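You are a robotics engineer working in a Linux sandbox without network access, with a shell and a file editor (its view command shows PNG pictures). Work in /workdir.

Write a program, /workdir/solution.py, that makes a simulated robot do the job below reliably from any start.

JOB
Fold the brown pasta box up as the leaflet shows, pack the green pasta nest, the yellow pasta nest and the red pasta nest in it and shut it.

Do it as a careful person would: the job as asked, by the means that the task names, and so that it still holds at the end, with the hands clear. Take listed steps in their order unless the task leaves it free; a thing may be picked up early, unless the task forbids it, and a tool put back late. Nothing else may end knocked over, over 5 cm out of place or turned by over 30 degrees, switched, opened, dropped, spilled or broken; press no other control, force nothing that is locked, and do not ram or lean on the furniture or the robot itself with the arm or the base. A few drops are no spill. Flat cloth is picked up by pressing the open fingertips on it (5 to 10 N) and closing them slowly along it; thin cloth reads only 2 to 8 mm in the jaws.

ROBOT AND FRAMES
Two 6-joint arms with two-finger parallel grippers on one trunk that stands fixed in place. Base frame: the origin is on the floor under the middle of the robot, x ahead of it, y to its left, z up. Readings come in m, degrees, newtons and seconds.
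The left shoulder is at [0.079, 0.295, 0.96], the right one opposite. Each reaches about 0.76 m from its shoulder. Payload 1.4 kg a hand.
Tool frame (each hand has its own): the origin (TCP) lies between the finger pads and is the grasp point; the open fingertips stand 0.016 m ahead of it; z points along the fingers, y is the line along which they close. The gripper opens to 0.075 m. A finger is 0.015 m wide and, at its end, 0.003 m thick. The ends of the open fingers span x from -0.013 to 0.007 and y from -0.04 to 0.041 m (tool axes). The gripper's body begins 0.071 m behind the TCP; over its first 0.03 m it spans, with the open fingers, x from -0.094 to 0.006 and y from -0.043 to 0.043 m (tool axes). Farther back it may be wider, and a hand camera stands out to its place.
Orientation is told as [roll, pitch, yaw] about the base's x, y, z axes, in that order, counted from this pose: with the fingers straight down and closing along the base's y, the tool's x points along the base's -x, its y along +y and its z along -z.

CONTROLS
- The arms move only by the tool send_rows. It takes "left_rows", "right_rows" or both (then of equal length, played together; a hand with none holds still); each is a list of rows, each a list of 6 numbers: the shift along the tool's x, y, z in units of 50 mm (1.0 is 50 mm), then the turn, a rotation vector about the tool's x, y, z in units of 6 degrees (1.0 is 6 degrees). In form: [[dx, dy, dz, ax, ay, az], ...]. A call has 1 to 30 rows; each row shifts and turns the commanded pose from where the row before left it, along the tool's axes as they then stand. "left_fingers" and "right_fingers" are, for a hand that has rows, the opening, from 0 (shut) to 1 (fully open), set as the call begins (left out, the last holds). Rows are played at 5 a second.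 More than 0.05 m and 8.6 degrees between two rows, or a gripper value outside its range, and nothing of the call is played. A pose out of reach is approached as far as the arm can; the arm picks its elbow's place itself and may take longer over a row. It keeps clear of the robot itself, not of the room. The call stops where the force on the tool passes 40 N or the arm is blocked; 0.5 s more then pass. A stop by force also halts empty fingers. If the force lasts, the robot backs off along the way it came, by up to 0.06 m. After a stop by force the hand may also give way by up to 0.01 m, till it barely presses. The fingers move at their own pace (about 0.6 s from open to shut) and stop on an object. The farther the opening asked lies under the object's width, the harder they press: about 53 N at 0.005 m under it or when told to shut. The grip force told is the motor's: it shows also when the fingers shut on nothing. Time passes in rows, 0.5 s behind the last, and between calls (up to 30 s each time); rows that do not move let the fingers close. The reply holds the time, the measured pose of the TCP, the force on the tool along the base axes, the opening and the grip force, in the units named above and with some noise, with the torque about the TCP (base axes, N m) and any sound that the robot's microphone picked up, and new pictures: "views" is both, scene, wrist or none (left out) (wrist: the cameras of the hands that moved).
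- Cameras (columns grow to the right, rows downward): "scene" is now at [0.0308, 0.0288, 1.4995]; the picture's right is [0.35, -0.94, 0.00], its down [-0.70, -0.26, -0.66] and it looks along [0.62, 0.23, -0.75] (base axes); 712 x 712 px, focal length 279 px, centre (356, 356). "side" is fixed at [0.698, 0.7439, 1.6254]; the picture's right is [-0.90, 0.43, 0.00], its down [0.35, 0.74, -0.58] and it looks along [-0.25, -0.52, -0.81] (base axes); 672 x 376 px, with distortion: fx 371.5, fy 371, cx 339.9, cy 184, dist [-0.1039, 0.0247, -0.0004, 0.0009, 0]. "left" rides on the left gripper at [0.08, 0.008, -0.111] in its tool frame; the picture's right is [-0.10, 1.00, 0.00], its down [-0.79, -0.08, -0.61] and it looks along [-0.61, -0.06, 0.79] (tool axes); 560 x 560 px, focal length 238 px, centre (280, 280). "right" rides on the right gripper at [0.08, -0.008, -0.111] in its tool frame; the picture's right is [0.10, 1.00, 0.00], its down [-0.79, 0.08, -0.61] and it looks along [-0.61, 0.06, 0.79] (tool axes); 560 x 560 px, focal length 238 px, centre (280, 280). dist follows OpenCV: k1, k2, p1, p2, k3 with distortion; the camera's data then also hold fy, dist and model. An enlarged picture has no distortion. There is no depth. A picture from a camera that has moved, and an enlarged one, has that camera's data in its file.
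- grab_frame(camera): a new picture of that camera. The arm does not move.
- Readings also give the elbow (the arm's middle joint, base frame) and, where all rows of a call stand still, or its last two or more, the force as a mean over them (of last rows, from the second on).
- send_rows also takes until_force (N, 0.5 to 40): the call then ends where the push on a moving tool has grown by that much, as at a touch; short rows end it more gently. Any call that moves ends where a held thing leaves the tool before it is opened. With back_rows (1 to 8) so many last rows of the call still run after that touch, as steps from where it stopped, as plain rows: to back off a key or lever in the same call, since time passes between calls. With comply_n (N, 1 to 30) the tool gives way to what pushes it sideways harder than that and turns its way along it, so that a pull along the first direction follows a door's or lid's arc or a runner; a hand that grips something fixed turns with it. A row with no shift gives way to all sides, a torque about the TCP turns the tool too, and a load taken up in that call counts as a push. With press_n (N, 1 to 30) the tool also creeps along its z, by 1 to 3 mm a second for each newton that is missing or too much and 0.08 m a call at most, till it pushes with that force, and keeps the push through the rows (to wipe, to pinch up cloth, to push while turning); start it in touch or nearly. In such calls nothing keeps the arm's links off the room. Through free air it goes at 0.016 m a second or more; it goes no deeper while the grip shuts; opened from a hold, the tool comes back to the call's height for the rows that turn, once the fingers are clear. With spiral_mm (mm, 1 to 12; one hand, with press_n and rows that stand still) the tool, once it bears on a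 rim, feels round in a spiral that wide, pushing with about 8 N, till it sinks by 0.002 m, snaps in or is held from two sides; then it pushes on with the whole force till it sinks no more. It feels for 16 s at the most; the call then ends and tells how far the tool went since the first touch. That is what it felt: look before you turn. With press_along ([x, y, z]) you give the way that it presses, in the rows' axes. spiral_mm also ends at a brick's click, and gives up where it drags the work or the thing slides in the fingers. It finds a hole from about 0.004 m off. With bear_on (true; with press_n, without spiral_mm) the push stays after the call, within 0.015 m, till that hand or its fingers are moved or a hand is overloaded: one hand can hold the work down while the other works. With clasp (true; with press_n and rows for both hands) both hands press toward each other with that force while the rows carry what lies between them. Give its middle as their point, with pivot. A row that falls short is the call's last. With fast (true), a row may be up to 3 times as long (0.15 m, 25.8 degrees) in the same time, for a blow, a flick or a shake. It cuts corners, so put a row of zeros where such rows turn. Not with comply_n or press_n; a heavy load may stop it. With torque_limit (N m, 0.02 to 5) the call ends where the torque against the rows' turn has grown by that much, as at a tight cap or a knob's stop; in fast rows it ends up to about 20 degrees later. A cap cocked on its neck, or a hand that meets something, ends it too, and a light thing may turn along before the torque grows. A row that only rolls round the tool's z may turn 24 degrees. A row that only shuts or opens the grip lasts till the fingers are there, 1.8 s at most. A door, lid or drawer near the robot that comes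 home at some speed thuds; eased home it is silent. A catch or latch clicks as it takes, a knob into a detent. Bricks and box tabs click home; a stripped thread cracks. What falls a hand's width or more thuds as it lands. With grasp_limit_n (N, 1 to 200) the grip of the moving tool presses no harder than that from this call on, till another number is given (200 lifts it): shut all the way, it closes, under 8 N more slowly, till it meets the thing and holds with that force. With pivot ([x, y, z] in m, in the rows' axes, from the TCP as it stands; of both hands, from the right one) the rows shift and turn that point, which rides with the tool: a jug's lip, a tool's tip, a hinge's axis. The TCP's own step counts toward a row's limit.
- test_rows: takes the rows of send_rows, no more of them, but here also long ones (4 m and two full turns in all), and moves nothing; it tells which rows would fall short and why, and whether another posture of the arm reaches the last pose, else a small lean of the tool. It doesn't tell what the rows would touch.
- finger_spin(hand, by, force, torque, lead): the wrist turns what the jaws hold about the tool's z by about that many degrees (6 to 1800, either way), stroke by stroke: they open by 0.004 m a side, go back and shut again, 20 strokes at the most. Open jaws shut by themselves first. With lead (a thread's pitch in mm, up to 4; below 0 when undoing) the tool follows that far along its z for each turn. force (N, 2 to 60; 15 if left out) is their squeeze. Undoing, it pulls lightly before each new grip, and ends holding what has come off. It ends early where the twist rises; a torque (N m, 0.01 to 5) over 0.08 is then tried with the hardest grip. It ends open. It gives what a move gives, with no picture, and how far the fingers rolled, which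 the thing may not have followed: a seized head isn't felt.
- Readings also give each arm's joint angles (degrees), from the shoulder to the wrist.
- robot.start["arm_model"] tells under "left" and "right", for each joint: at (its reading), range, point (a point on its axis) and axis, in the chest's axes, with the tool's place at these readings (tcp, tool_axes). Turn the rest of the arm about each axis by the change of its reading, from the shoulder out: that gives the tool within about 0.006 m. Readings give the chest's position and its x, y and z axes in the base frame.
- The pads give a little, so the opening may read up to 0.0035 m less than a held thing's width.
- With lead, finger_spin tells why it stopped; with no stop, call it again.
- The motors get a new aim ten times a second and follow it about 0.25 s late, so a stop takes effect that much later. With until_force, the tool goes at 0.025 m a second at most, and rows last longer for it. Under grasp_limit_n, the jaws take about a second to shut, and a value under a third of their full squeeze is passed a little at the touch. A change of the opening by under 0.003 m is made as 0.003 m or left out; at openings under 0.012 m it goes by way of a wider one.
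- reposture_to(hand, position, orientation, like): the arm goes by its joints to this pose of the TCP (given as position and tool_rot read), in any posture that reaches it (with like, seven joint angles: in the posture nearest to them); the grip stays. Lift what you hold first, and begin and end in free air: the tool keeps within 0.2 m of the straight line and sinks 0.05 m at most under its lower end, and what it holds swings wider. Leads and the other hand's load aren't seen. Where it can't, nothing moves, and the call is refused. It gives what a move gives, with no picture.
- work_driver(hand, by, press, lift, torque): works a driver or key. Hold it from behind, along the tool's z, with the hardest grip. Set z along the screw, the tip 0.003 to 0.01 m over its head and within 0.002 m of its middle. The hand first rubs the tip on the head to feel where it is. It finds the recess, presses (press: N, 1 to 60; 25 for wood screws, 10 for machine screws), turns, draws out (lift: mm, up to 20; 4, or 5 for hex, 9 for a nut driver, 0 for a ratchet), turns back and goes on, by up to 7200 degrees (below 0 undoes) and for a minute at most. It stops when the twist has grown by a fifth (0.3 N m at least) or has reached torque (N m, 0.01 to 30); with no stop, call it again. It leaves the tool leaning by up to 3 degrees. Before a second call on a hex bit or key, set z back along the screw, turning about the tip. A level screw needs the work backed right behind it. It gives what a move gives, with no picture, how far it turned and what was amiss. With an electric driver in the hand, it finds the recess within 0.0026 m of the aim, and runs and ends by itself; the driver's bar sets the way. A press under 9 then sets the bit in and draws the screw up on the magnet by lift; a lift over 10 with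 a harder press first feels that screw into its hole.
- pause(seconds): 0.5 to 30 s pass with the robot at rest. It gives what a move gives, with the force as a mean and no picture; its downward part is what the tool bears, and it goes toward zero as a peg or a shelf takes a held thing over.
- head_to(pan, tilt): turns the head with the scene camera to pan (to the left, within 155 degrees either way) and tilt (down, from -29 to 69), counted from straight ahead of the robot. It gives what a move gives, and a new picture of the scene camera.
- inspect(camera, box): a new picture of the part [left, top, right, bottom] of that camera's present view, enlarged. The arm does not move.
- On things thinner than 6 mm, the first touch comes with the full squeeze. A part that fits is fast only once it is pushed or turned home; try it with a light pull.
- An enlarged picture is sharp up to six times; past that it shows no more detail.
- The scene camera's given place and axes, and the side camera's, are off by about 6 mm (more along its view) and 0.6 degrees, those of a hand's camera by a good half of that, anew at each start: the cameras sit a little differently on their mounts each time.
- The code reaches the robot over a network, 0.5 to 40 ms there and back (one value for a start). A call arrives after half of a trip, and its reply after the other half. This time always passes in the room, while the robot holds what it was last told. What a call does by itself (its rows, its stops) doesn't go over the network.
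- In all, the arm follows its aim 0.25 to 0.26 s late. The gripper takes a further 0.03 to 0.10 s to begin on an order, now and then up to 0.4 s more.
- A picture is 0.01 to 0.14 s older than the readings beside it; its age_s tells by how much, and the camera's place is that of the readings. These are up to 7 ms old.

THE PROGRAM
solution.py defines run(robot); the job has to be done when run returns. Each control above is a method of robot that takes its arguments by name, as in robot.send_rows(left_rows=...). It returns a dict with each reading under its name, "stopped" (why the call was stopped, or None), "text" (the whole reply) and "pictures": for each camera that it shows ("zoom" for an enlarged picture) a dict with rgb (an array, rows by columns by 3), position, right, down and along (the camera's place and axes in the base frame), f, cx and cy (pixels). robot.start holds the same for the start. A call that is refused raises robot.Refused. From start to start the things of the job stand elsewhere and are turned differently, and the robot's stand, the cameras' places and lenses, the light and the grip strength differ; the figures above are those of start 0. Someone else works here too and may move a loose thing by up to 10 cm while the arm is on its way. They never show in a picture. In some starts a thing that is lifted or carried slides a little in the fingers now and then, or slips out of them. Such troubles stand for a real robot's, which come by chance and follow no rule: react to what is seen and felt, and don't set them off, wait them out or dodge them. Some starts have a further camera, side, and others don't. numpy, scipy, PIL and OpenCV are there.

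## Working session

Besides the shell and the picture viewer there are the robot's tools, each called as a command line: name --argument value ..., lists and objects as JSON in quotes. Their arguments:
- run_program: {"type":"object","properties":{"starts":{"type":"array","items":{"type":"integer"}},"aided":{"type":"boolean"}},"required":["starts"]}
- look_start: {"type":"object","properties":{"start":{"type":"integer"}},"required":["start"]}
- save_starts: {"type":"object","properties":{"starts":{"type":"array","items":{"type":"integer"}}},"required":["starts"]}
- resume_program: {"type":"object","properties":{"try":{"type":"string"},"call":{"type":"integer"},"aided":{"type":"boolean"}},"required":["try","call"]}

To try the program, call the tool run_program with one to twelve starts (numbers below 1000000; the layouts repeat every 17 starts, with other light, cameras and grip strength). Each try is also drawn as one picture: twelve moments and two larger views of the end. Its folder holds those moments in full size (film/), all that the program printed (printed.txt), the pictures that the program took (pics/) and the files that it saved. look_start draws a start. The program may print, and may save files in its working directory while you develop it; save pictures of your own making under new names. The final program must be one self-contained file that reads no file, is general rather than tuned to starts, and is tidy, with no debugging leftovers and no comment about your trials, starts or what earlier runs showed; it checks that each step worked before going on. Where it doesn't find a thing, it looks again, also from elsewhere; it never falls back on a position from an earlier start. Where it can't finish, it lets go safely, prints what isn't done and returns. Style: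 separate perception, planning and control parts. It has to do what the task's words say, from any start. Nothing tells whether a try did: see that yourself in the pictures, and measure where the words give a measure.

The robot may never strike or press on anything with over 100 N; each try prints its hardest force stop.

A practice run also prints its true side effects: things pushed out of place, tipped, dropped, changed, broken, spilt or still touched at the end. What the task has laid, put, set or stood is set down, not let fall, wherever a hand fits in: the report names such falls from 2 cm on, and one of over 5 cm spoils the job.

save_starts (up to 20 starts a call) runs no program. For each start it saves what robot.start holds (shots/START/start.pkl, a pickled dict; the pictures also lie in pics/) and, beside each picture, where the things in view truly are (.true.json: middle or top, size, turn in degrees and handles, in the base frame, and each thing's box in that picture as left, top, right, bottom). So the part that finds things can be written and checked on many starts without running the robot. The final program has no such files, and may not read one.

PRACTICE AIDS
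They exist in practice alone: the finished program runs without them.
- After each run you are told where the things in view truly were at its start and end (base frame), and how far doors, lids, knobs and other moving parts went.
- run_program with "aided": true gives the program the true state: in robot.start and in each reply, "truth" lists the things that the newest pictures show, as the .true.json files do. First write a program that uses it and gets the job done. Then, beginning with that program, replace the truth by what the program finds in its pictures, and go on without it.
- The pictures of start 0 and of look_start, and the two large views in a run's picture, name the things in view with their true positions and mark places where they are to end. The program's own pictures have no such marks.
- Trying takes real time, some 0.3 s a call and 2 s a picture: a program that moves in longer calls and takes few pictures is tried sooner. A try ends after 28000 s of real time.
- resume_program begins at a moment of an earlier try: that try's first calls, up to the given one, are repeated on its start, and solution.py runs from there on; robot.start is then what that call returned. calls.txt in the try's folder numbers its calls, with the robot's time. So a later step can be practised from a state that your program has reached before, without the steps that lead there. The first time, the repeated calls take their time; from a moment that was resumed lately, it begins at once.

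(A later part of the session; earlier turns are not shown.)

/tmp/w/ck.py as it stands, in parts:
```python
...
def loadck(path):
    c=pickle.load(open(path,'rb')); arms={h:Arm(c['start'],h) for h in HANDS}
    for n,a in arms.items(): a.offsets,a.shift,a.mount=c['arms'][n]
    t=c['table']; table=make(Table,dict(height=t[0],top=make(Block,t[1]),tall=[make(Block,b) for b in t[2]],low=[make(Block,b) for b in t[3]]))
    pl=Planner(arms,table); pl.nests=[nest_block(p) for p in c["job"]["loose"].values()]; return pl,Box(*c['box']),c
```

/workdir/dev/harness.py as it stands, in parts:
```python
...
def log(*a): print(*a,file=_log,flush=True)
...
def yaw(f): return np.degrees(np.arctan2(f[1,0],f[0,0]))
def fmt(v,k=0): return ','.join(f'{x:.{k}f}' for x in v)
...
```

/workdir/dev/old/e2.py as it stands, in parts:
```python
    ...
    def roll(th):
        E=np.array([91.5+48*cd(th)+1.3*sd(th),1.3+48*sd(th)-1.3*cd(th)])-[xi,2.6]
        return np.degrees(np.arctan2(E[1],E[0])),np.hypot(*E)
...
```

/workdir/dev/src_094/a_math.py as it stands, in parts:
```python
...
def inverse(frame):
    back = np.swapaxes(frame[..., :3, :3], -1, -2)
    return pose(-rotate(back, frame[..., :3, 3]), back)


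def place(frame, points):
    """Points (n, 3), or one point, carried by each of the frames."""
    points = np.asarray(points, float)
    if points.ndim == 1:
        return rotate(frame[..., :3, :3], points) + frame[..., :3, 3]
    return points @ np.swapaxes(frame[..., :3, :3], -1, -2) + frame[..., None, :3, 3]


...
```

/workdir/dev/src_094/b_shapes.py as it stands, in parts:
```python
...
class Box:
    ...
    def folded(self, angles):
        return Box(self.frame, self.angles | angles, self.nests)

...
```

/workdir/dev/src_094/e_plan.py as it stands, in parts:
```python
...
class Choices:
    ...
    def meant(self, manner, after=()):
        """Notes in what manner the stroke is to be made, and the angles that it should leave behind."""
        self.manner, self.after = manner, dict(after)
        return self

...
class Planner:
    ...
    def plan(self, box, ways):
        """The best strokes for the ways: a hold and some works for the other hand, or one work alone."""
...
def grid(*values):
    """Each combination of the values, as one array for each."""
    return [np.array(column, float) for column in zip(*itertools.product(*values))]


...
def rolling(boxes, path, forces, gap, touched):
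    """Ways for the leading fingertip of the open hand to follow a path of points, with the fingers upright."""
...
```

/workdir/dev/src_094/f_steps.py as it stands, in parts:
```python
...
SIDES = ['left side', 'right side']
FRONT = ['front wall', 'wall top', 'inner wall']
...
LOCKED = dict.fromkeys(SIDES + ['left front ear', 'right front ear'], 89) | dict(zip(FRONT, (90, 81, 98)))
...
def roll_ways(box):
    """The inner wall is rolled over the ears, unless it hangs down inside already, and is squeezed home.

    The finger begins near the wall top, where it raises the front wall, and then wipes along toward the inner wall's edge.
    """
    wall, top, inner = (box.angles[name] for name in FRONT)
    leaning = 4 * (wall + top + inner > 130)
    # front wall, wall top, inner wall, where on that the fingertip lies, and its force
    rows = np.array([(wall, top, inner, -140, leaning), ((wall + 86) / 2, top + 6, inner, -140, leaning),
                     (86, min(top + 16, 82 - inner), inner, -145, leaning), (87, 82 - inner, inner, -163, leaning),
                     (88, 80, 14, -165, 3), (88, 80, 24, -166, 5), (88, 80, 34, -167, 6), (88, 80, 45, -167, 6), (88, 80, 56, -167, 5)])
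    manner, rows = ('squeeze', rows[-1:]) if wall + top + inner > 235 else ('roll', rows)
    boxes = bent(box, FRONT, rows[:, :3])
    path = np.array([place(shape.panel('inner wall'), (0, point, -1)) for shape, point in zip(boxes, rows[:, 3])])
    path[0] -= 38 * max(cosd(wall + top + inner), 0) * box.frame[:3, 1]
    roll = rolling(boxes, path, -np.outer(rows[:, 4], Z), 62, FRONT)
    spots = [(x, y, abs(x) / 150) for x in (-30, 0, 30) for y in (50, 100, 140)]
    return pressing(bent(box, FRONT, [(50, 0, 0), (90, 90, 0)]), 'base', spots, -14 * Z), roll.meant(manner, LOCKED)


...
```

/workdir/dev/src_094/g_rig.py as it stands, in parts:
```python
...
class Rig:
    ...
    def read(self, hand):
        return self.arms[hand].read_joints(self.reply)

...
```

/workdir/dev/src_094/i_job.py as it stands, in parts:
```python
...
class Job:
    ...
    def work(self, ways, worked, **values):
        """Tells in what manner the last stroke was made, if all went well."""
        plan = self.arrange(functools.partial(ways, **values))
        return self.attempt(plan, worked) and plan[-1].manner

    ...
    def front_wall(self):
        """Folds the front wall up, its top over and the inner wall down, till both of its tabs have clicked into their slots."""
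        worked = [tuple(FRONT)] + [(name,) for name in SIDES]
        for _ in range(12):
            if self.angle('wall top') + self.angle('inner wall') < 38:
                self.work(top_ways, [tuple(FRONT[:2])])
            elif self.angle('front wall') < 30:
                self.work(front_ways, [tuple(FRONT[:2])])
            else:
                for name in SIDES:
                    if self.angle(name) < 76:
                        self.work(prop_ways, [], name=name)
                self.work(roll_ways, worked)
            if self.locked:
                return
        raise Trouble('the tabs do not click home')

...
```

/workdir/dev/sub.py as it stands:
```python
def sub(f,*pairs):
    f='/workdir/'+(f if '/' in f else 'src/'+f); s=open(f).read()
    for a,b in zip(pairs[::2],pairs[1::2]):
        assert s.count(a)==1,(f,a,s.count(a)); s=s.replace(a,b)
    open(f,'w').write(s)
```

```bash
cd /workdir; cat dev/src_094/[a-y]_*.py > solution.py; sed -n 1,161p src/h_hands.py; sed -n 1,88p src/f_steps.py
```

```text
# ======================================================================================
# Control: the strokes
# ======================================================================================

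class Hands(Rig):
    """Makes the planned strokes, and the free moves between them, round the box as it is thought to be."""

    def __init__(self, robot):
        super().__init__(robot)
        self.planner = self.box = None
        self.sink = None

    # Free moves

    def go(self, paths, pace=STEADY, gaps=None, **options):
        if not self.play(paths, pace, gaps, **options):
            raise Mishap(self.reply['stopped'] or 'a pose is out of reach')

    def jaws(self, hand, gap, force=200, rest=2):
        self.play({hand: self.aims[hand]}, gaps={hand: gap}, rest=rest, grasp_limit_n=force)

    def shift(self, hand, by, pace=STEADY):
        """Takes the load off the hand and moves it straight on."""
        arm, q = self.arms[hand], self.joints(hand)
        self.go({hand: arm.aim(np.array([q, arm.solve(pose(by) @ arm.tool(q))]))}, pace)

    def way(self, hand, goal, gap, beside):
        way = self.planner.route(hand, self.joints(hand), goal, max(gap, self.gap(hand)), self.box, beside)
        if way is None:
            raise Mishap(f'the {hand} hand finds no way')
        return way

    def travel(self, hand, goal, gap):
        way = self.way(hand, goal, gap, self.outline(other(hand)))
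        self.go({hand: self.arms[hand].aim(way[1:])}, FAST, {hand: gap}, grasp_limit_n=200)

    def approach(self, stroke, by, gap=None):
        self.travel(stroke.hand, stroke.arm.solve(pose(by) @ stroke.tools[0]), gap or stroke.gap)

    def park(self, posture=Arm.WATCH):
        """Takes both arms out of the head's view, at the same time if they keep well apart."""
        away = [hand for hand in HANDS if np.abs(self.joints(hand) - posture).max() > 0.05]
        away.sort(key=lambda hand: -self.tool(hand)[2, 3])
        ways, shares = {}, np.linspace(0, 1, 25)
        for hand in away:
            beside = self.arms[other(hand)].outline(posture, FULL_GAP) if ways else self.outline(other(hand))
            ways[hand] = self.way(hand, posture, 0, beside)
        swept = [self.arms[hand].outline(resample(shares, np.linspace(0, 1, len(way)), way), FULL_GAP) for hand, way in ways.items()]
        together = len(swept) == 2 and min(map(apart, *swept)) > 15
        for hands in [away] if together else [[hand] for hand in away]:
            self.go({hand: self.arms[hand].aim(ways[hand][1:]) for hand in hands}, FAST)
        self.resync()

    def withdraw(self):
        """Lets go of the card and lifts both hands off it, whatever they were at."""
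        for hand in HANDS:
            arm, tool = self.arms[hand], self.tool(hand)
            if place(tool, TIP * Z)[2] < self.planner.table.height + 150:
                if 1.5 < self.gap(hand) < 60:
                    self.jaws(hand, self.gap(hand) + 12)
                self.play({hand: arm.aim(np.array([arm.solve(pose(by) @ tool) for by in (4 * Z, 25 * Z - 30 * tool[:3, 2])]))})

    def retreat(self):
        """Gets the hands away from a stroke that has gone wrong, and parks them."""
        for _ in range(3):
            self.withdraw()
            with contextlib.suppress(Mishap):
                return self.park()
            self.resync()
        raise Trouble('the arms find no way out')

    # Strokes of one hand while the other holds the box

    def perform(self, plan, **looks):
        """Makes the strokes of a plan. Of the looks, check is called just before the first touch."""
        getattr(self, '_' + plan[0].manner)(*plan, **looks)

    def _hold(self, hold, *works, check):
        box, self.sink = self.box, None
        self.approach(hold, 10 * Z)
        check()
        self.go({hold.hand: np.vstack([hold.aims(0), hold.aims()[-1]])}, 6)
        for work in works:
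            self.box = work.boxes[0]
            getattr(self, '_' + work.manner)(work, hold)
            self.box, box = self.box.folded(work.after), box.folded(work.after)
        self.go({hold.hand: np.vstack([hold.aims(0)[-1], hold.aims(0, 12 * Z)[::-1]])})
        self.box = box

    def along(self, work, hold, steps, pace, load=1.0, shift=(0, 0, 0)):
        """Plays steps of a stroke, while the holding hand leans against its push."""
        steps = list(steps)
        against = COUNTER * load * work.forces[steps]
        self.go({work.hand: work.aims(load, shift + (self.sink or -1) * Z)[steps],
                 hold.hand: hold.arm.aim(hold.joints[[-1] * len(steps)], hold.forces[-1] + against, hold.spot)}, pace)

    def height(self, tool):
        """How far the shut fingertips stand above the table."""
        return place(tool, CORNERS)[:, 2].min() - self.box.frame[2, 3]

    def feel_table(self, work):
        """Sets the fingertips down before a stroke's start, and notes how much lower than thought they have to go."""
        down = self.height(work.tools[0]) * Z
        self.approach(work, 12 * work.entry + 12 * Z - down)
        self.go({work.hand: work.arm.aim(work.arm.solve(pose(11 * work.entry - down) @ work.tools[0]), -9 * Z, work.spot)}, SLOW)
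        self.sink = np.clip(self.height(self.tool(work.hand)), -7, 5)

    def _lift(self, work, hold):
        """Sets the fingertips on the table, against the panel's edge, and lifts that by friction. Tells whether they held."""
        hand, arm, out, last = work.hand, work.arm, work.entry, len(work.tools) - 1
        self.feel_table(work)
        self.go({hand: arm.aim(arm.solve(pose(self.sink * Z) @ work.tools[0]), -4 * Z - 8 * out, work.spot)}, SLOW)
        self.along(work, hold, [0], 8)
        start = place(self.tool(hand), work.spot)
        self.along(work, hold, range(1, last + 1), 6)
        short = work.points[-1] - work.points[0] - place(self.tool(hand), work.spot) + start
        held = short @ out < 15 or self.push(hand, work.spot) @ out < work.forces[-1] @ out / 2
        if held and short[2] > 3:
            self.along(work, hold, [last], SLOW, 1, min(short[2], 10) * Z)
        self.along(work, hold, [last], STEADY, 0, 12 * out)
        return held

    def _nudge(self, work, hold):
        """Each lift that slips off leaves the edge a little higher, and the next one has a better hold."""
        if not any(self._lift(work, hold) for _ in range(4)):
            raise Mishap('the fingers slip off the edge')

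    def _push(self, work, hold, dwell=0):
        count = len(work.tools)
        if self.sink is None and self.height(work.tools[0]) < 7:
            self.feel_table(work)
        self.approach(work, 12 * work.entry + ((self.sink or -1) + 3) * Z)
        self.along(work, hold, [0], 6, 0, 6 * work.entry)
        self.along(work, hold, range(count), 9 if dwell else 7)
        if dwell:
            self.wait(dwell)
        steps = np.arange(count - 2, count // 3 - 1, -1)
        self.along(work, hold, steps, 14, 0, np.linspace(12, 0, count)[:, None] * work.entry)

    def _set(self, work, hold):
        self._push(work, hold, 4)

    def _hoist(self, work, hold):
        hand, count = work.hand, len(work.tools)
        self.approach(work, -32 * work.tools[0, :3, 2])
        self.along(work, hold, [0], STEADY)
        self.jaws(hand, 0, 20, 5)
        self.along(work, hold, range(1, count), 7)
        self.wait(3)
        self.along(work, hold, range(count - 2, count // 2 - 1, -1), 9, 0)
        self.jaws(hand, work.gap)
        self.shift(hand, -35 * work.tools[count // 2, :3, 2])

    def _lay(self, work, hold):
        self.approach(work, 12 * Z)
        self.go({work.hand: work.aims()})
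        self.wait(4)
        self.go({work.hand: work.aims(0, 8 * Z)[:1:-1]})



# ======================================================================================
# Planning: the steps of the leaflet
# ======================================================================================
# Each function gives the ways to hold the box, then the ways to make each stroke that is still needed.
# A flat panel is first nudged up by friction on its edge. Then its crease is broken, and at last set by folding it
# far past its place, for it keeps only a little over half of its fold.

SIDES = ['left side', 'right side']
FRONT = ['front wall', 'wall top', 'inner wall']
LID = ['back wall', 'lid', 'flap']
LOCKED = dict.fromkeys(SIDES + ['left front ear', 'right front ear'], 89) | dict(zip(FRONT, (90, 81, 98)))
SHUT = dict(zip(LID, (90, 90, 85)))
KEPT = 0.58
AJAR = 58
NUDGE_LEANS = {-14: 0, -10: 0.3, -5: 2.5}
BREAK_LEANS = {0: 0.4, 8: 0.1, 16: 0}
SET_LEANS = {0: 0.1, 8: 0, 16: 0}
NEST_PLACES = [(-46, -18), (46, -18), (0, 37)]


def bent(box, names, rows):
    return [box.folded(dict(zip(names, row))) for row in np.reshape(rows, (len(rows), -1))]


def edge_points(name, spread):
    panel = PANELS[name]
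    edge = panel.crease + panel.outward * panel.length
    return [(*(edge + panel.axis * along)[:2], abs(along) / 120) for along in (-spread, 0, spread)]


def stiff_crease_strokes(box, name, top, depth):
    """The strokes that fold a side or a wing to top."""
    now, lever, points, touched = box.angles[name], PANELS[name].length - 1, edge_points(name, 22), family(name)
    strokes = []
    if now < 10:
        angles = np.array([0, 0, 4, 8, 13, 18, 24, 30])
        lifts = np.r_[-6, (40 + 9 * angles[1:]) / lever]
        strokes.append(pushing(bent(box, [name], angles), name, points, 0, lifts, 17, NUDGE_LEANS, touched).meant('nudge', {name: 11}))
    if now < 33:
        angles = np.r_[max(now, 9), np.linspace(max(now, 9), 76, 7)]
        lifts = np.interp(angles - angles[0], [0, 19, 53, 67], [0, 390, 390, 280]) / lever
        inward = np.r_[0, np.interp(angles[1:], [10, 50, 76], [9.5, 6.5, 4])]
        strokes.append(pushing(bent(box, [name], angles), name, points, 5.5, lifts, inward, BREAK_LEANS, touched).meant('push', {name: 42}))
    angles = np.linspace(max(now, 42) - 7, top, 8)
    lifts = np.interp(angles - angles[0], [15, 55, 105], [0, 130, 200]) / (lever - depth)
    last = pushing(bent(box, [name], angles), name, points, depth, lifts, 0, SET_LEANS, touched)
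    return strokes + [last.meant('set', {name: max(now, KEPT * top - 2)})]


def weak_crease_strokes(box, name, points, top):
    """A nudge for the wall top or the flap, and a push that folds it to top, by the far edge of what hangs on it."""
    touched, now = family(name), max(box.angles[name], 11)
    nudge = pushing(bent(box, [name], [0, 0, 4, 9, 17, 27, 38, 49]), touched[-1], points, 0, [-6, 1, 1.2, 1.6, 2.5, 3.6, 4.5, 4.8],
                    [14, 14, 14, 14, 14, 13, 11, 9], NUDGE_LEANS, touched)
    push = pushing(bent(box, [name], np.r_[now, np.linspace(now, top, 7)]), touched[-1], points, 7, [0, 0, 2, 4, 4.5, 4, 3, 2.5],
                   [0, 4, 4, 3, 2, 0, 0, 0], BREAK_LEANS, touched)
    return nudge.meant('nudge', {name: 18}), push.meant('push', {name: 52})


def laying_hold(box, chain, name, top, spots, force):
    """Ways to lay a chain of panels flat, and hold it there while the named crease is folded to top."""
    boxes = bent(box, chain, np.outer([1, 0.5, 0], [box.angles[each] for each in chain]))
    return pressing(boxes + [boxes[-1].folded({name: top})], chain[-1], spots, -force * Z)


def side_ways(box, name, top):
    way = PANELS[name].outward[0]
    spots = [(-way * x, y, abs(x - 10) / 150) for x in (-10, 20, 50) for y in (-45, 0, 45)]
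    return pressing(bent(box, [name], [0, top]), 'base', spots, -20 * Z), *stiff_crease_strokes(box, name, top, 15)


def ear_ways(box, name, top):
    now, panel = box.angles[name], PANELS[name]
    way, end = np.sign(panel.crease[:2])
    upright, point = box.folded({panel.parent: 88}), (way * 100, end * 115)
    spots = [(x, y, 0) for x in (-45, 0, 45) for y in (-40, 0, 40)] + [(x, -end * y, 0.1) for x in (-45, 0, 45) for y in (110, 160)]
    strokes = []
    if now < 33:
        angles = np.r_[-22, np.linspace(0, 80, 7)]
        forces, slack = np.interp(angles, [0, 25, 60, 80], [0, 3, 3, 1]), np.interp(angles, [-22, 0, 40], [14, 9, 5])
        strokes.append(sweeping(bent(upright, [name], angles), name, point, 16, forces, slack).meant('push', {name: 40}))
    angles = np.linspace(max(now, 40) - 18, top, 10)
    forces = np.interp(angles - angles[0], [18, 53, 133], [0, 1, 2.5])
    strokes.append(sweeping(bent(upright, [name], angles), name, point, 19, forces, 10).meant('set', {name: KEPT * top}))
    return pressing(bent(box, [name], [0, top]), 'base', spots, -12 * Z), *strokes
```

```bash
cd /workdir; grep -n "^def \|^class \|    def " src/e_plan.py; grep -n "^def pressing" -A32 src/e_plan.py; grep -n "^def rolling" -A26 src/e_plan.py; grep -n "^def pressing_home_ways" -A10 src/f_steps.py
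```

```text
11:def spread(count, most):
15:class Stroke:
18:    def __init__(self, arm, choices, index, cost):
25:    def aims(self, load=1.0, shift=(0, 0, 0), extra=(0, 0, 0)):
28:    def outline(self):
36:class Choices:
43:    def __init__(self, tools, spots, forces, gap, dislike, boxes, touched, entry, passing=False):
50:    def meant(self, manner, after=()):
55:    def against(self, stroke):
64:def shortfall(have, least, ample):
69:def lid_room(balls, box):
74:def cost_of(plan):
78:class Planner:
84:    def __init__(self, arms, table):
88:    def low(self):
91:    def room(self, arm, q, gap):
97:    def box_room(self, tools, gap, box, touched=()):
106:    def passing_room(self, arm, q, choices):
115:    def strokes(self, choices, hand, most=1, beside=None):
151:    def single(self, choices, hands=HANDS, beside=None):
154:    def pair(self, holds, works):
178:    def swings_free(self, box, works):
183:    def plan(self, box, ways):
193:    def standing_room(self, box, frames):
201:    def shifts(self, box, steps, least):
217:    def placing(self, box, ways, good):
239:    def move(self, box, frames, least):
250:    def remoteness(self, point):
254:    def depots(self, foot, box):
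256:        def room(points):
271:    def lookouts(self, hand, box, count, beside):
289:    def route(self, hand, start, goal, gap, box, beside, wide=18):
293:        def room(q):
301:        def clear(a, b):
308:        def raised(q, by):
338:def other(hand):
351:def grid(*values):
356:def slanted(ahead, lean, tilt, spin):
362:def foremost(rotations, ways):
367:def pressing(boxes, name, points, force):
380:def pushing(boxes, name, points, depths, lifts, inward, leans, touched):
406:def sweeping(boxes, name, point, height, forces, slack):
428:def rolling(boxes, path, forces, gap, touched):
440:def pinching(boxes, name, thickness, gap, forces=(0, 0, 0)):
451:def lugging(boxes, name, thickness):
457:def tracing(boxes, path, leans, forces, way, touched, alongs=(0,), extras=None, spins=(-90, -70, 70, 90), floor=2):
472:def carrying(box, start, ends):
484:def raking(box, start, ends):
367:def pressing(boxes, name, points, force):
368-    """Ways to hold the box still, with the shut fingertips on a panel that lies flat: points (x, y, dislike)."""
369-    index, lean, heading, spin = grid(range(len(points)), (5, 17, 29, 40), range(-120, 121, 30), range(-135, 136, 45))
370-    points = np.array(points, float)[index.astype(int)]
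371-    rotations = turn(Z, heading) @ turn(Y, -lean) @ turn(Z, spin) @ DOWN
372-    spots = foremost(rotations, -Z)
373-    frames = np.array([box.panel(name) for box in boxes])
374-    tips = place(frames, np.c_[points[:, :2], np.full(len(points), CARD * (frames[-1, 2, 2] > 0))])
375-    tools = held_at(np.swapaxes(tips, 0, 1), rotations[:, None], spots[:, None])
376-    lying = [name for name in PANELS if boxes[-1].panel(name)[2, 2] > 0.97]
377-    return Choices(tools, spots, force, 0, points[:, 2] + (lean / 55) ** 2, boxes, [name] + lying, Z)
378-
379-
380-def pushing(boxes, name, points, depths, lifts, inward, leans, touched):
381-    """Ways to fold with the shut fingers against a panel's edge, at points (x, y, dislike) of it.
382-
383-    The fingertips reach past the edge by depths, and push with lifts across the panel and with inward along it.
384-    Where they can't reach past it, only a finger's flat face finds a hold, with its whole end on the table.
385-    """
386-    panel = PANELS[name]
387-    frames = np.array([box.panel(name) for box in boxes])
388-    outward, across = rotate(frames[:, :3, :3], panel.outward), frames[:, :3, 2]
389-    ahead = unit(np.cross(rotate(frames[0, :3, :3], panel.axis), Z))
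390-    tilts, spins = (range(-36, 37, 12), (-90, -60, -20, 20, 60, 90)) if np.any(depths) else ([0], (-90, 90))
391-    index, lean, tilt, spin = grid(range(len(points)), list(leans), tilts, spins)
392-    points = np.array(points, float)[index.astype(int)]
393-    rotations = slanted(ahead, lean, tilt, spin)
394-    leant = turn(np.cross(ahead, Z), lean)
395-    spots = foremost(rotations, rotate(leant, ahead - 0.05 * Z))
396-    fingers = rotate(leant, -Z)[:, None]
397-    past = np.where(dot(fingers, across)[..., None] < 0, fingers, -outward) * np.reshape(depths, (-1, 1))
398-    edges = np.swapaxes(place(frames, np.c_[points[:, :2], np.zeros(len(points))]), 0, 1)
399-    forces = across * np.reshape(lifts, (-1, 1)) - outward * np.reshape(inward, (-1, 1))
428:def rolling(boxes, path, forces, gap, touched):
429-    """Ways for the leading fingertip of the open hand to follow a path of points, with the fingers upright."""
430-    across, ahead = boxes[0].frame[:3, :2].T
431-    along, tilt, spin = grid((-20, 0, 20), range(-36, 37, 9), (-90, 90))
432-    rotations = slanted(ahead, 0 * tilt, tilt, spin)
433-    spots = foremost(rotations, -Z)
434-    spots[:, 1] = np.sign(rotations[:, :, 1] @ ahead) * (gap / 2 + 1.25)
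435-    tips = path + along[:, None, None] * across
436-    return Choices(held_at(tips, rotations[:, None], spots[:, None]), spots, forces, gap, (tilt / 45) ** 2 + np.abs(along) / 100,
437-                   boxes, touched, -ahead)
438-
439-
440-def pinching(boxes, name, thickness, gap, forces=(0, 0, 0)):
441-    """Ways to hold a panel by its faces, with the fingers over its edge. The forces act at its foot."""
442-    panel = PANELS[name]
443-    along, tilt, flip = grid((-30, 0, 30), range(-45, 46, 9), (1, -1))
444-    fingers = rotate(turn(Z, tilt), -panel.outward)
445-    points = panel.crease + 38 * panel.outward + along[:, None] * panel.axis + (thickness - CARD) / 2 * Z
446-    grips = pose(points, pointing(fingers, flip[:, None] * np.cross(fingers, Z)))
447-    tools = np.array([box.panel(name) for box in boxes]) @ grips[:, None]
448-    return Choices(tools, 42 * Z, forces, gap, (tilt / 50) ** 2 + np.abs(along) / 150, boxes, family(name), Z)
449-
450-
451-def lugging(boxes, name, thickness):
452-    """Ways to hold a standing wall upright, and bring the box along by it."""
453-    choices = pinching([box.folded({name: 90}) for box in boxes], name, thickness, 44)
454-    return choices.meant('lug', {name: max(boxes[0].angles[name], 78)})
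261:def pressing_home_ways(box):
262-    """A lid whose flap has gone in part way only needs a press."""
263-    spots = [(x, y, abs(x) / 100 + abs(y - 215) / 100) for x in (-30, 0, 30) for y in (195, 215, 235)]
264-    return None, pressing([box, box.folded(SHUT)], 'lid', spots, -14 * Z).meant('slide')
265-
266-
267-def handles(box):
268-    """The standing walls by which the box can be held, and how thick they are."""
269-    return {name: CARD for name in SIDES if box.angles[name] > 60} | ({'front wall': 9.2} if box.angles['inner wall'] > 75 else {})
270-
271-
```

```bash
cd /workdir; sed -n 15,192p src/e_plan.py; grep -n "def follow" -B45 -A50 src/d_vision.py
```

```text
class Stroke:
    """One of the choices for one arm: its tool poses, and the force that a spot of the hand exerts at each."""

    def __init__(self, arm, choices, index, cost):
        self.arm, self.hand, self.cost = arm, arm.hand, cost
        self.tools, self.spot, self.forces = choices.tools[index], choices.spots[index], choices.forces[index]
        self.gap, self.boxes, self.entry = choices.gap, choices.boxes, choices.entry
        self.manner, self.after, self.strain = choices.manner, choices.after, choices.strain
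        self.joints, self.points = arm.solve(self.tools), place(self.tools, self.spot)

    def aims(self, load=1.0, shift=(0, 0, 0), extra=(0, 0, 0)):
        return self.arm.aim(self.arm.solve(pose(shift) @ self.tools), self.forces * load + extra, self.spot)

    def outline(self):
        """Balls round the arm and the hand, both where they are and where the motors aim."""
        some, outset = spread(len(self.tools), 5), self.arm.solve(pose(LEAD_IN * self.entry) @ self.tools[0])
        aims = np.vstack([self.arm.aim(outset), self.aims()[some], self.aims(extra=self.strain)[-1]])
        balls = np.vstack([*self.arm.outline(np.vstack([outset, self.joints[some]]), self.gap), *self.arm.told_outline(aims, self.gap)])
        return balls[np.unique((balls / 14).round(), axis=0, return_index=True)[1]]


class Choices:
    """Many ways to do the same thing: tools (m, n, 4, 4), spots (m, 3), forces (m, n, 3), dislike (m).

    The box is in the given shapes along the way, the fingers may touch the named panels, and they come in from entry.
    Ways that are passing lead by the box in long steps, and leave it as it is.
    """

    def __init__(self, tools, spots, forces, gap, dislike, boxes, touched, entry, passing=False):
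        self.tools, self.gap, self.boxes, self.touched, self.entry, self.passing = tools, gap, boxes, touched, entry, passing
        self.spots = np.broadcast_to(spots, (len(tools), 3))
        self.forces = np.broadcast_to(np.array(forces, float), tools.shape[:2] + (3,))
        self.dislike = np.broadcast_to(dislike, len(tools))
        self.manner, self.after, self.joints, self.strain = 'hold', {}, {}, np.zeros(3)

    def meant(self, manner, after=()):
        """Notes in what manner the stroke is to be made, and the angles that it should leave behind."""
        self.manner, self.after = manner, dict(after)
        return self

    def against(self, stroke):
        """The same holds, strained against the stroke's push, and disliked by the moment with which it would turn the box."""
        levers = stroke.points - (self.tools[:, -1, :3, 3] + rotate(self.tools[:, -1, :3, :3], self.spots))[:, None]
        holds = copy.copy(self)
        holds.strain = max(COUNTER * stroke.forces, key=np.linalg.norm)
        holds.dislike = self.dislike + shortfall(-np.abs(np.cross(levers, stroke.forces)[..., 2]).max(1), -1000, -250)
        return holds


def shortfall(have, least, ample):
    """Nothing where there is ample room, 1 at the least that will do, and endless below that."""
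    return np.where(have < least, np.inf, np.maximum((ample - have) / (ample - least), 0) ** 2)


def lid_room(balls, box):
    """How near the balls come to the back wall and all that hangs on it."""
    return clearance(balls, [block for name, block in box.blocks().items() if name in family('back wall')])


def cost_of(plan):
    return sum(stroke.cost for stroke in plan) if plan else np.inf


class Planner:
    """Picks, from the ways to do a thing, those that the arms reach with room to spare.

    After failures it is less strict about which is best, so that it does not pick the same one again.
    """

    def __init__(self, arms, table):
        self.arms, self.table, self.nests, self.failures = arms, table, [], 0

    @property
    def low(self):
        return self.table.low + self.nests

    def room(self, arm, q, gap):
        """How near the arm comes to the platform or a tall thing, and all but its fingers to the table."""
        balls = arm.outline(q, gap)
        palm = carry(arm.tool(q), PALM)
        return np.minimum(clearance(balls, [PLATFORM] + self.table.tall), (palm[..., 2] - palm[..., 3]).min(-1) - self.table.height + 10)

    def box_room(self, tools, gap, box, touched=()):
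        """How near the hand comes to the box and low things, but for its fingers and the panels that they are to touch."""
        reach = tools[..., :3, 3].reshape(-1, 3)
        blocks = {name: block for name, block in [*box.blocks().items(), *enumerate(self.low)]
                  if name == 'base' or block.distance(reach).min() < 200}
        fingers = carry(tools, hand_balls(gap)[:-len(PALM)])
        room = [clearance(fingers, [block]) + (14 if name in touched else 0) for name, block in blocks.items()]
        return np.minimum(np.min(room, 0), clearance(carry(tools, PALM), blocks.values()) - 3)

    def passing_room(self, arm, q, choices):
        """The least room all along ways (m, n, 6) that lead past the box. Away from their ends, the raised lid is given more."""
        box, passed = choices.boxes[0], np.linspace(q[:, :-1], q[:, 1:], 6, endpoint=False)
        tools, ends = arm.tool(passed), arm.tool(q[:, None, [0, -1]])
        away = np.linalg.norm(tools[..., None, :2, 3] - ends[..., :2, 3], axis=-1).min(-1)
        hand = carry(tools, np.vstack([hand_balls(choices.gap), (0, 0, 12, choices.gap / 2 - 3)]))
        lid = np.minimum(lid_room(hand, box) - np.minimum(away / 5, 10), lid_room(arm.limbs(passed), box))
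        return np.minimum(lid, self.box_room(tools, choices.gap, box, choices.touched)).min((0, 2))

    def strokes(self, choices, hand, most=1, beside=None):
        """The best of the choices for a hand, best first, clear of the balls beside."""
        arm, gap = self.arms[hand], choices.gap
        some = spread(choices.tools.shape[1], 7)
        if hand not in choices.joints:
            choices.joints[hand] = arm.solve(np.hstack([pose(LEAD_IN * choices.entry) @ choices.tools[:, :1], choices.tools[:, some]]))
        q, forces = choices.joints[hand], np.insert(choices.forces[:, some], 0, 0, 1)
        forces[:, -1] += choices.strain
        cost = choices.dislike + shortfall(arm.chain.margin(q).min(1), 4, 16)
        cost += min(self.failures, 3) * np.random.default_rng(self.failures).random(len(cost))
        cost[np.abs(np.diff(q, axis=1)).max((1, 2), initial=0) > 2] = np.inf
        order = np.argsort(cost)[:np.isfinite(cost).sum()]
        if beside is not None and len(order):
            order = order[apart(carry(choices.tools[order, -1], rough_hand(gap)), beside) > 10]
        found, size = [], 170 // len(some)
        for first in range(0, len(order), size):
            batch = order[first:first + size]
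            limit = sorted(found)[most - 1][0] if len(found) >= most else np.inf
            if cost[batch[0]] >= limit:
                break
            aims = arm.aim(q[batch], forces[batch], choices.spots[batch][:, None])
            told = arm.told_outline(aims, gap)
            room = np.minimum(self.room(arm, q[batch], gap), clearance(told, [PLATFORM]))
            total = cost[batch] + shortfall(arm.chain.margin(aims).min(1), 1, 6) + shortfall(room.min(1), 12, 30)
            if beside is not None:
                total += shortfall(np.minimum(apart(arm.outline(q[batch], gap), beside), apart(told, beside) - 2).min(1), 10, 32)
            for step in some:
                left = total < limit
                if left.any():
                    room = self.box_room(choices.tools[batch[left], step], gap, choices.boxes[step], choices.touched)
                    total[left] += shortfall(room, 1.5, 7) / 2
            if choices.passing and (left := total < limit).any():
                total[left] += shortfall(self.passing_room(arm, q[batch[left], 1:], choices), 1.5, 7) / 2
            found += [(c, i) for c, i in zip(total, batch) if c < limit]
        return [Stroke(arm, choices, i, c) for c, i in sorted(found)[:most]]

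    def single(self, choices, hands=HANDS, beside=None):
        return min((s for hand in hands for s in self.strokes(choices, hand, 1, beside)), key=lambda s: s.cost, default=None)

    def pair(self, holds, works):
        """The best strokes for one hand to hold while the other does the works, one after the other.

        Where no plain hold leaves room for all of them, the later ones are left to another plan.
        """
        best, plan = np.inf, None
        options = {hand: [] for hand in HANDS}
        for hand, work in itertools.product(HANDS, works):
            options[hand].append(all(options[hand]) and self.strokes(work, hand, 24))
        tries = [(len(works), rank) for rank in (0, 5, 13, 23)] + [(1, rank) for rank in (0, 1, 2, 4, 7, 11, 16) if len(works) > 1]
        for (count, rank), hand in itertools.product(tries, HANDS):
            if not all(options[hand][:count]) or rank >= max(map(len, options[hand][:count])):
                continue
            chosen = [strokes[min(rank, len(strokes) - 1)] for strokes in options[hand][:count]]
            if cost_of(chosen) >= best - 0.3 - (count < len(works)):
                continue
            if hold := self.single(holds.against(chosen[0]), [other(hand)], np.vstack([stroke.outline() for stroke in chosen])):
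                chosen += itertools.takewhile(bool, (self.single(work, [hand], hold.outline()) for work in works[count:]))
                if len(chosen) < len(works):
                    hold.cost += 1.5 if holds.manner == 'hold' else np.inf
                if cost_of([hold] + chosen) < best:
                    best, plan = cost_of([hold] + chosen), [hold] + chosen
        return plan

    def swings_free(self, box, works):
        """Whether the panels keep off the platform and the tall things while they are folded."""
        now, swept = box.rim(), np.vstack([shape.rim() for work in works for shape in set(work.boxes)])
        return all(block.distance(swept).min() > min(block.distance(now).min() - 8, 8) for block in [PLATFORM] + self.table.tall)

    def plan(self, box, ways):
        """The best strokes for the ways: a hold and some works for the other hand, or one work alone."""
        holds, *works = ways(box)
        if not self.swings_free(box, works):
            return None
        if holds is not None:
            return self.pair(holds, works)
        stroke = self.single(works[0])
        return stroke and [stroke]

237-            normal = (slopes.T * trust) @ slopes
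238-            step = np.linalg.solve(normal + np.diag(spread ** -2), (slopes.T * trust) @ (weights @ offsets / mass) - moved / spread ** 2)
239-        moved += step
240-        angles = {name: box.angles[name] + change for name, change in zip(bends, np.degrees(step[6:]))}
241-        box = box.at(box.frame @ twist(step[:6])).folded(angles)
242-    return box, normal[:6, :6]
243-
244-
245-def search_angles(views, box, names, count=4):
246-    """The likeliest shapes for the box as a chain of creases is folded. Of three, the middle one matters little."""
247-    if len(names) == 3:
248-        return [shape for middle in (30, 55, 80) for shape in search_angles(views, box.folded({names[1]: middle}), names[::2], 2)]
249-    flat, angles = box.folded(dict.fromkeys(names, 0)), np.arange(0, 105, 2.0)
250-    mine = np.flatnonzero(OUTLINE.carried[OUTLINE.panels, NAMES.index(names[0])])
251-    mine = np.random.default_rng(0).permutation(mine)[:200]
252-    middles, halves = (part[mine] for part in OUTLINE.placed(flat))
253-    ends = np.stack([middles - halves, middles + halves])
254-    for name in reversed(names):
255-        frame, panel = flat.panel(name), PANELS[name]
256-        moves = swing(place(frame, panel.crease), rotate(frame[:3, :3], panel.axis), angles)
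257-        moved = place(moves, ends.reshape(-1, 3)).reshape(-1, *ends.shape)
258-        ends = np.where(OUTLINE.carried[OUTLINE.panels[mine], NAMES.index(name), None], moved, ends)
259-    scores = sum(view.support(ends[..., 0, :, :], ends[..., 1, :, :], 2 * len(names)).sum(-1) for view in views)
260-    peaks = np.argwhere(scores == maximum_filter(scores, 7))
261-    return [box.folded(dict(zip(names, angles[peak]))) for peak in sorted(peaks, key=lambda peak: -scores[tuple(peak)])[:count]]
262-
263-
264-ON_TABLE = (8, 8, 0.5, 0.2, 0.2, 3)
265-PINNED = (0.3, 0.3, 0.3, 0.1, 0.1, 0.1)
266-
267-
268-def locate(view, box, shift, swivel, loose=ON_TABLE):
269-    """The box where the picture shows it, within a shift and a swivel of where it is expected. A raised lid may sway."""
270-    sways, bends = ((0, -4, 4), {'back wall': 3, 'lid': 3}) if box.angles['back wall'] > 20 else ((0,), {})
271-    shapes = bent(box, ['back wall'], box.angles['back wall'] + np.array(sways))
272-    guesses = [box] + [guess for shape in shapes for guess in search_place(view, shape, shift, swivel, max(3, shift / 14), 2)]
273-    return max((refine([view], guess, loose, (4.5, 3, 2, 1.3), bends)[0] for guess in guesses), key=lambda fit: likeness(view, fit))
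274-
275-
276-def aligned(view, box):
277-    """The pose of the view's camera as the box shows it, if that is plain to see."""
278-    seen = locate(view, box, 21, 2, (8, 8, 8, 0.5, 0.5, 1))
279-    return box.frame @ inverse(seen.frame) @ view.frame if agreement(view, seen)[0] > 0.25 else view.frame
280-
281-
282:def follow(views, box, worked):
283-    """Finds the folds of a box that is about as expected, but for the worked creases, which are given in chains."""
284-    def fitted(guess, bends):
285-        return refine(views, guess, PINNED, (3, 2, 1.3), bends)[0]
286-
287-    def merit(fit):
288-        surprise = sum(abs(fit.angles[name] - box.angles[name]) for name in NAMES)
289-        return sum(likeness(view, fit) + (card * silhouette(view, fit)).sum() / 30 for view, card in zip(views, cards)) - surprise
290-
291-    cards = [card_map(view, box) for view in views]
292-    for names in worked:
293-        box = max((fitted(guess, dict.fromkeys(names, 4)) for guess in [box] + search_angles(views, box, names)), key=merit)
294-    return fitted(box, {name: 2.5 for name in NAMES if box.angles[name] != 0})
```

```bash
cd /workdir
sed -n 345,366p src/e_plan.py; cat dev/ck.py; cat dev/xr.py; cat mk.sh; ls /tmp/w 2>/dev/null | head -3; grep -n "^WALL\|^CARD\|WALL =\|COUNTER =\|LEAD_IN =\|CARD, " src/*.py | head; grep -n "'wall top'\|'inner wall'" src/b_shapes.py; sed -n 217,249p src/e_plan.py
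```

```text
CORNERS = np.array([(x, y, TIP) for x in (6, -4) for y in (2.5, -2.5)])
KNUCKLES = np.array([(x, y, -12.0) for x in (6, -34) for y in (7, -7)])
DOWN = np.diag([-1.0, 1, -1])


def grid(*values):
    """Each combination of the values, as one array for each."""
    return [np.array(column, float) for column in zip(*itertools.product(*values))]


def slanted(ahead, lean, tilt, spin):
    """Tool rotations with the fingers down, leant toward ahead, tilted across it and spun from it."""
    across = np.cross(ahead, Z)
    return turn(across, lean) @ turn(ahead, tilt) @ turn(Z, spin) @ pointing(-Z, ahead)


def foremost(rotations, ways):
    """The corner of the shut fingertips that leads in a direction."""
    return CORNERS[np.argmax(rotate(np.swapaxes(rotations, -1, -2), ways) @ CORNERS.T, 1)]


import os,glob,pickle,sys
os.chdir('/tmp/w')
for f in sorted(glob.glob('/workdir/src/[a-y]_*.py'))+['/workdir/dev/harness.py']: exec(compile(open(f).read(),f,'exec'))
def V(*a): return np.array(a,float)
def loadck(path):
    c=pickle.load(open(path,'rb')); arms={h:Arm(c['start'],h) for h in HANDS}
    for n,a in arms.items(): a.offsets,a.shift,a.mount=c['arms'][n]
    t=c['table']; table=make(Table,dict(height=t[0],top=make(Block,t[1]),tall=[make(Block,b) for b in t[2]],low=[make(Block,b) for b in t[3]]))
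    pl=Planner(arms,table); pl.nests=[nest_block(p) for p in c["job"]["loose"].values()]; return pl,Box(*c['box']),c
"""resume an unaided try with the checkpoint of another try on the same start; the box is set from the truth"""
_restore=restore
def restore(p,path):
    j=_restore(p,path); h=j.hands; h.astray=set(HANDS)
    h.aims={k:h.arms[k].aim(Arm.WATCH) for k in HANDS}
    p.grab_frame(camera='scene')
    h.box=Box(Dev.map@Dev.frame,h.box.angles|Dev.angles,h.box.nests); log('TRUE',show(Dev.angles),fmt(Dev.frame[:2,3]),round(yaw(Dev.frame)))
    h.resync(); j.look([tuple(FRONT[:2])]); log('SEEN',show(h.box.angles))
    return j
#!/bin/bash
# usage: mk.sh 'arguments of develop'   |   mk.sh final
cd /workdir
if [ "$1" = final ]; then cat src/[a-y]_*.py > solution.py; else (cat src/[a-y]_*.py dev/harness.py ${2:+dev/$2}; echo "def run(robot): develop(robot,$1)") > solution.py; fi
python -m py_compile solution.py && wc -l solution.py
b116.pkl
ck.py
f1.py
src/b_shapes.py:8:CARD = 2.6
src/b_shapes.py:9:WALL = 48.0
src/e_plan.py:7:LEAD_IN = 13.0
src/e_plan.py:8:COUNTER = -0.7 * np.array([1, 1, 0])
src/f_steps.py:105:    hoist = pinching(boxes, 'inner wall', CARD, 70, forces).meant('hoist', {'front wall': 46})
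72:        'wall top': Panel('front wall', (0, -124.5), (0, -1), rectangle(-88.3, 88.3, -131.1, -124.5)),
73:        'inner wall': Panel('wall top', (0, -131.1), (0, -1), [(-85.6, -178), (85.6, -178), (88.3, -131.1), (-88.3, -131.1)]),
    def placing(self, box, ways, good):
        """The plan for the ways at the best place for the box, and a stroke that brings it toward there if it stands elsewhere.

        No place is taken to be better than one with a plan of good cost, unless it has failed there again and again.
        If none will do, or only a remote one, it looks in finer steps.
        """
        plan, move = self.plan(box, ways), None
        if (best := cost_of(plan) + 3 * (self.failures > 2)) < good + 0.7:
            return plan, move
        least = min(self.standing_room(box, box.frame), 12) - 1
        shapes = [box] + [choices.boxes[-1] for choices in ways(box) if choices]
        for steps in ((40, 40, 15), (25, 25, 10), (17, 17, 7)):
            for effort, frames in self.shifts(box, steps, least):
                if effort + good >= best:
                    break
                there = min(self.standing_room(shape, frames[0]) for shape in shapes) > 12 and self.plan(box.at(frames[0]), ways)
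                if effort + cost_of(there) < best and (toward := self.move(box, frames, least - 4)):
                    best, plan, move = effort + cost_of(there), there, toward
            if best < cost_of(plan) + 2.7:
                break
        return plan, move

    def move(self, box, frames, least):
        """A stroke that takes the box straight to one of the frames, of which the first are the most welcome."""
        best, found = np.inf, None
        for rank, frame in enumerate(frames):
            passed = np.array([between(box.frame, frame, share) for share in np.linspace(0, 1, 13)])
            if min(rank, 1) + rank / 4 < best and self.standing_room(box, passed).min() > least:
                for stroke in filter(None, map(self.single, moving_ways([box.at(each) for each in passed[::2]]))):
                    if min(rank, 1) + rank / 4 + stroke.cost < best:
                        best, found = min(rank, 1) + rank / 4 + stroke.cost, stroke
        return found
```

```bash
cd /workdir; python - <<'E'
exec(open('/workdir/dev/sub.py').read())
sub('e_plan.py','''def pressing(boxes, name, points, force):
    """Ways to hold the box still, with the shut fingertips on a panel that lies flat: points (x, y, dislike)."""''',
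'''def pressing(boxes, name, points, force, beneath=()):
    """Ways to hold the box still, with the shut fingertips on a panel that lies flat, on those beneath: points (x, y, dislike)."""''',
'''boxes, [name] + lying, Z)''','''boxes, [name, *lying, *beneath], Z)''')
sub('f_steps.py','''    """The inner wall is rolled over the ears, unless it hangs down inside already, and is squeezed home.
''','''    """The inner wall is rolled over the ears and squeezed home.
''',
'''    manner, rows = ('squeeze', rows[-1:]) if wall + top + inner > 235 else ('roll', rows)
''','',
'''-14 * Z), roll.meant(manner, LOCKED)
''','''-14 * Z), roll.meant('roll', LOCKED)


def seating_ways(box):
    """Where the inner wall hangs down inside but its tabs stand on the base, it is squeezed while the wall top is pressed down."""
    closed = box.folded(dict(zip(FRONT, (90, 72, 108))))
    path = place(box.frame, [(0, -45, 28), (0, -38, 12), (0, -42, WALL + 30)])
    spots = [(way * x, -127.8, abs(x - 60) / 100) for way in (-1, 1) for x in (50, 65, 80)]
    hold = pressing([closed], 'wall top', spots, -18 * Z, FRONT + FRONT_EARS + SIDES)
    return hold, rolling([closed] * 3, path, 0, 62, FRONT).meant('squeeze', LOCKED)
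''',
'''LOCKED = dict.fromkeys(SIDES + ['left front ear', 'right front ear'], 89)''','''LOCKED = dict.fromkeys(SIDES + FRONT_EARS, 89)''',
'''LID = ['back wall', 'lid', 'flap']
''','''FRONT_EARS = ['left front ear', 'right front ear']
LID = ['back wall', 'lid', 'flap']
''')
sub('i_job.py','''                self.work(front_ways, [tuple(FRONT[:2])])
            else:
''','''                self.work(front_ways, [tuple(FRONT[:2])])
            elif sum(map(self.angle, FRONT)) > 235:
                self.work(seating_ways, worked)
            else:
''')
E
cat > /tmp/s1.py <<'E'
exec(open('/workdir/dev/ck.py').read())
import re,time
for run in sys.argv[1:]:
    lines=open(f'/workdir/runs/{run}/log.txt').read().split('\n')
    k=[i for i,l in enumerate(lines) if 'heard' in l][0]
    n=[int(re.search(r'#(\d+)',l).group(1)) for l in lines[k:] if 'LOOK' in l][0]
    pl,box,c=loadck(f'/workdir/runs/{run}/ck/{n}.pkl'); t=time.time()
    box=box.folded(dict(zip(FRONT,(90,70,107))))
    p=pl.plan(box,seating_ways)
    d=lambda k:f"{k.manner}:{k.hand[0]}{k.cost:.1f} x{place(inverse(box.frame),k.points[0])[0]:.0f} z({fmt((box.frame[:3,:3].T@k.tools[0,:3,2])*100)})x({fmt((box.frame[:3,:3].T@k.tools[0,:3,0])*10)})"
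    print(run,fmt(box.frame[:2,3]),round(yaw(box.frame)),' '.join(map(d,p)) if p else None,f'{time.time()-t:.0f}s',flush=True)
E
nproc; (python /tmp/s1.py 079_start51 079_start53 079_start54 079_start55 079_start58 079_start62 & python /tmp/s1.py 079_start66 079_start67 082_start114 082_start115 082_start116 082_start117 093_start122 & python /tmp/s1.py 073_start1 073_start26 073_start31 073_start33 073_start34 073_start38 073_start5 073_start8; wait) 2>&1 | cut -c1-200
```

```text
2
079_start51 369,184 44 hold:l0.3 x65 z(-47,-13,-87)x(-4,-8,3) squeeze:r0.8 x-20 z(59,-0,-81)x(-8,0,-6) 0s
079_start66 466,103 1 None 0s
073_start1 336,106 32 hold:l1.1 x80 z(-57,-30,-77)x(-5,9,-0) squeeze:r0.4 x0 z(45,-0,-89)x(-9,0,-5) 0s
079_start67 324,212 44 hold:l0.7 x80 z(-45,-46,-77)x(-7,7,-0) squeeze:r0.4 x-0 z(45,-0,-89)x(-9,0,-5) 0s
079_start53 334,58 45 hold:l0.9 x80 z(-45,-46,-77)x(-7,7,-0) squeeze:r0.9 x20 z(59,-0,-81)x(-8,0,-6) 0s
073_start26 344,65 29 hold:l0.8 x80 z(-31,-56,-77)x(-9,5,-0) squeeze:r0.6 x0 z(59,-0,-81)x(-8,0,-6) 0s
073_start31 381,174 48 hold:l0.8 x80 z(-48,-43,-77)x(-7,7,-0) squeeze:r0.4 x0 z(45,0,-89)x(-9,0,-5) 0s
079_start54 439,88 1 None 0s
082_start114 370,75 30 hold:l1.2 x80 z(-32,-56,-77)x(-9,5,-0) squeeze:r0.4 x0 z(45,-0,-89)x(-9,0,-5) 0s
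082_start115 360,236 56 hold:l0.5 x80 z(-40,-27,-87)x(-6,8,-0) squeeze:r0.6 x0 z(59,0,-81)x(-8,0,-6) 0s
073_start33 372,179 41 hold:l0.7 x80 z(-42,-48,-77)x(-8,7,-0) squeeze:r0.4 x0 z(45,-0,-89)x(-9,0,-5) 0s
079_start55 424,96 0 None 0s
079_start58 346,252 58 hold:l0.5 x80 z(-41,-26,-87)x(-5,8,-0) squeeze:r0.6 x0 z(59,-0,-81)x(-8,0,-6) 0s
073_start34 364,184 45 hold:l0.3 x65 z(-34,-34,-87)x(-7,7,-0) squeeze:r0.8 x-20 z(59,-0,-81)x(-8,0,-6) 0s
082_start116 391,209 48 hold:l0.5 x80 z(-36,-32,-87)x(-7,7,-0) squeeze:r0.6 x-20 z(45,0,-89)x(-9,0,-5) 0s
079_start62 473,97 4 None 0s
073_start38 472,89 0 None 0s
082_start117 417,107 1 None 0s
073_start5 366,106 19 hold:l1.3 x80 z(-20,-61,-77)x(-9,3,-0) squeeze:r0.4 x0 z(45,-0,-89)x(-9,0,-5) 0s
093_start122 439,97 0 None 0s
073_start8 423,24 15 None 0s
```

```bash
cd /workdir; python - <<'E'
exec(open('/workdir/dev/sub.py').read())
sub('e_plan.py','def rolling(boxes, path, forces, gap, touched):','def rolling(boxes, path, forces, gap, touched, alongs=(-20, 0, 20)):',
'along, tilt, spin = grid((-20, 0, 20), range(-36, 37, 9), (-90, 90))','along, tilt, spin = grid(alongs, range(-36, 37, 9), (-90, 90))')
sub('f_steps.py',"rolling([closed] * 3, path, 0, 62, FRONT)","rolling([closed] * 3, path, 0, 62, FRONT + FRONT_EARS, (-50, -25, 25, 50))")
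E
(python /tmp/s1.py 079_start54 079_start55 079_start62 079_start66 079_start51 082_start114 &  python /tmp/s1.py 082_start117 093_start122 073_start38 073_start8 073_start5; wait) 2>&1 | cut -c1-200
```

```text
079_start54 439,88 1 None 0s
082_start117 417,107 1 None 0s
093_start122 439,97 0 None 0s
079_start55 424,96 0 hold:r0.9 x80 z(-0,64,-77)x(-7,-5,-5) squeeze:l0.9 x-50 z(45,-0,-89)x(-9,0,-5) 0s
079_start62 473,97 4 None 0s
073_start38 472,89 0 hold:r1.1 x80 z(15,25,-96)x(-3,9,2) squeeze:l1.1 x-50 z(59,-0,-81)x(-8,0,-6) 0s
079_start66 466,103 1 None 0s
073_start8 423,24 15 hold:l0.6 x65 z(-16,-62,-77)x(-5,7,-5) squeeze:r0.9 x-50 z(45,-0,-89)x(-9,0,-5) 0s
079_start51 369,184 44 hold:l0.6 x80 z(-34,-35,-87)x(-7,7,-0) squeeze:r0.4 x-25 z(31,-0,-95)x(-10,0,-3) 0s
073_start5 366,106 19 hold:l0.4 x80 z(-9,-28,-96)x(-5,9,-2) squeeze:r0.9 x-25 z(59,0,-81)x(-8,0,-6) 0s
082_start114 370,75 30 None 0s
```

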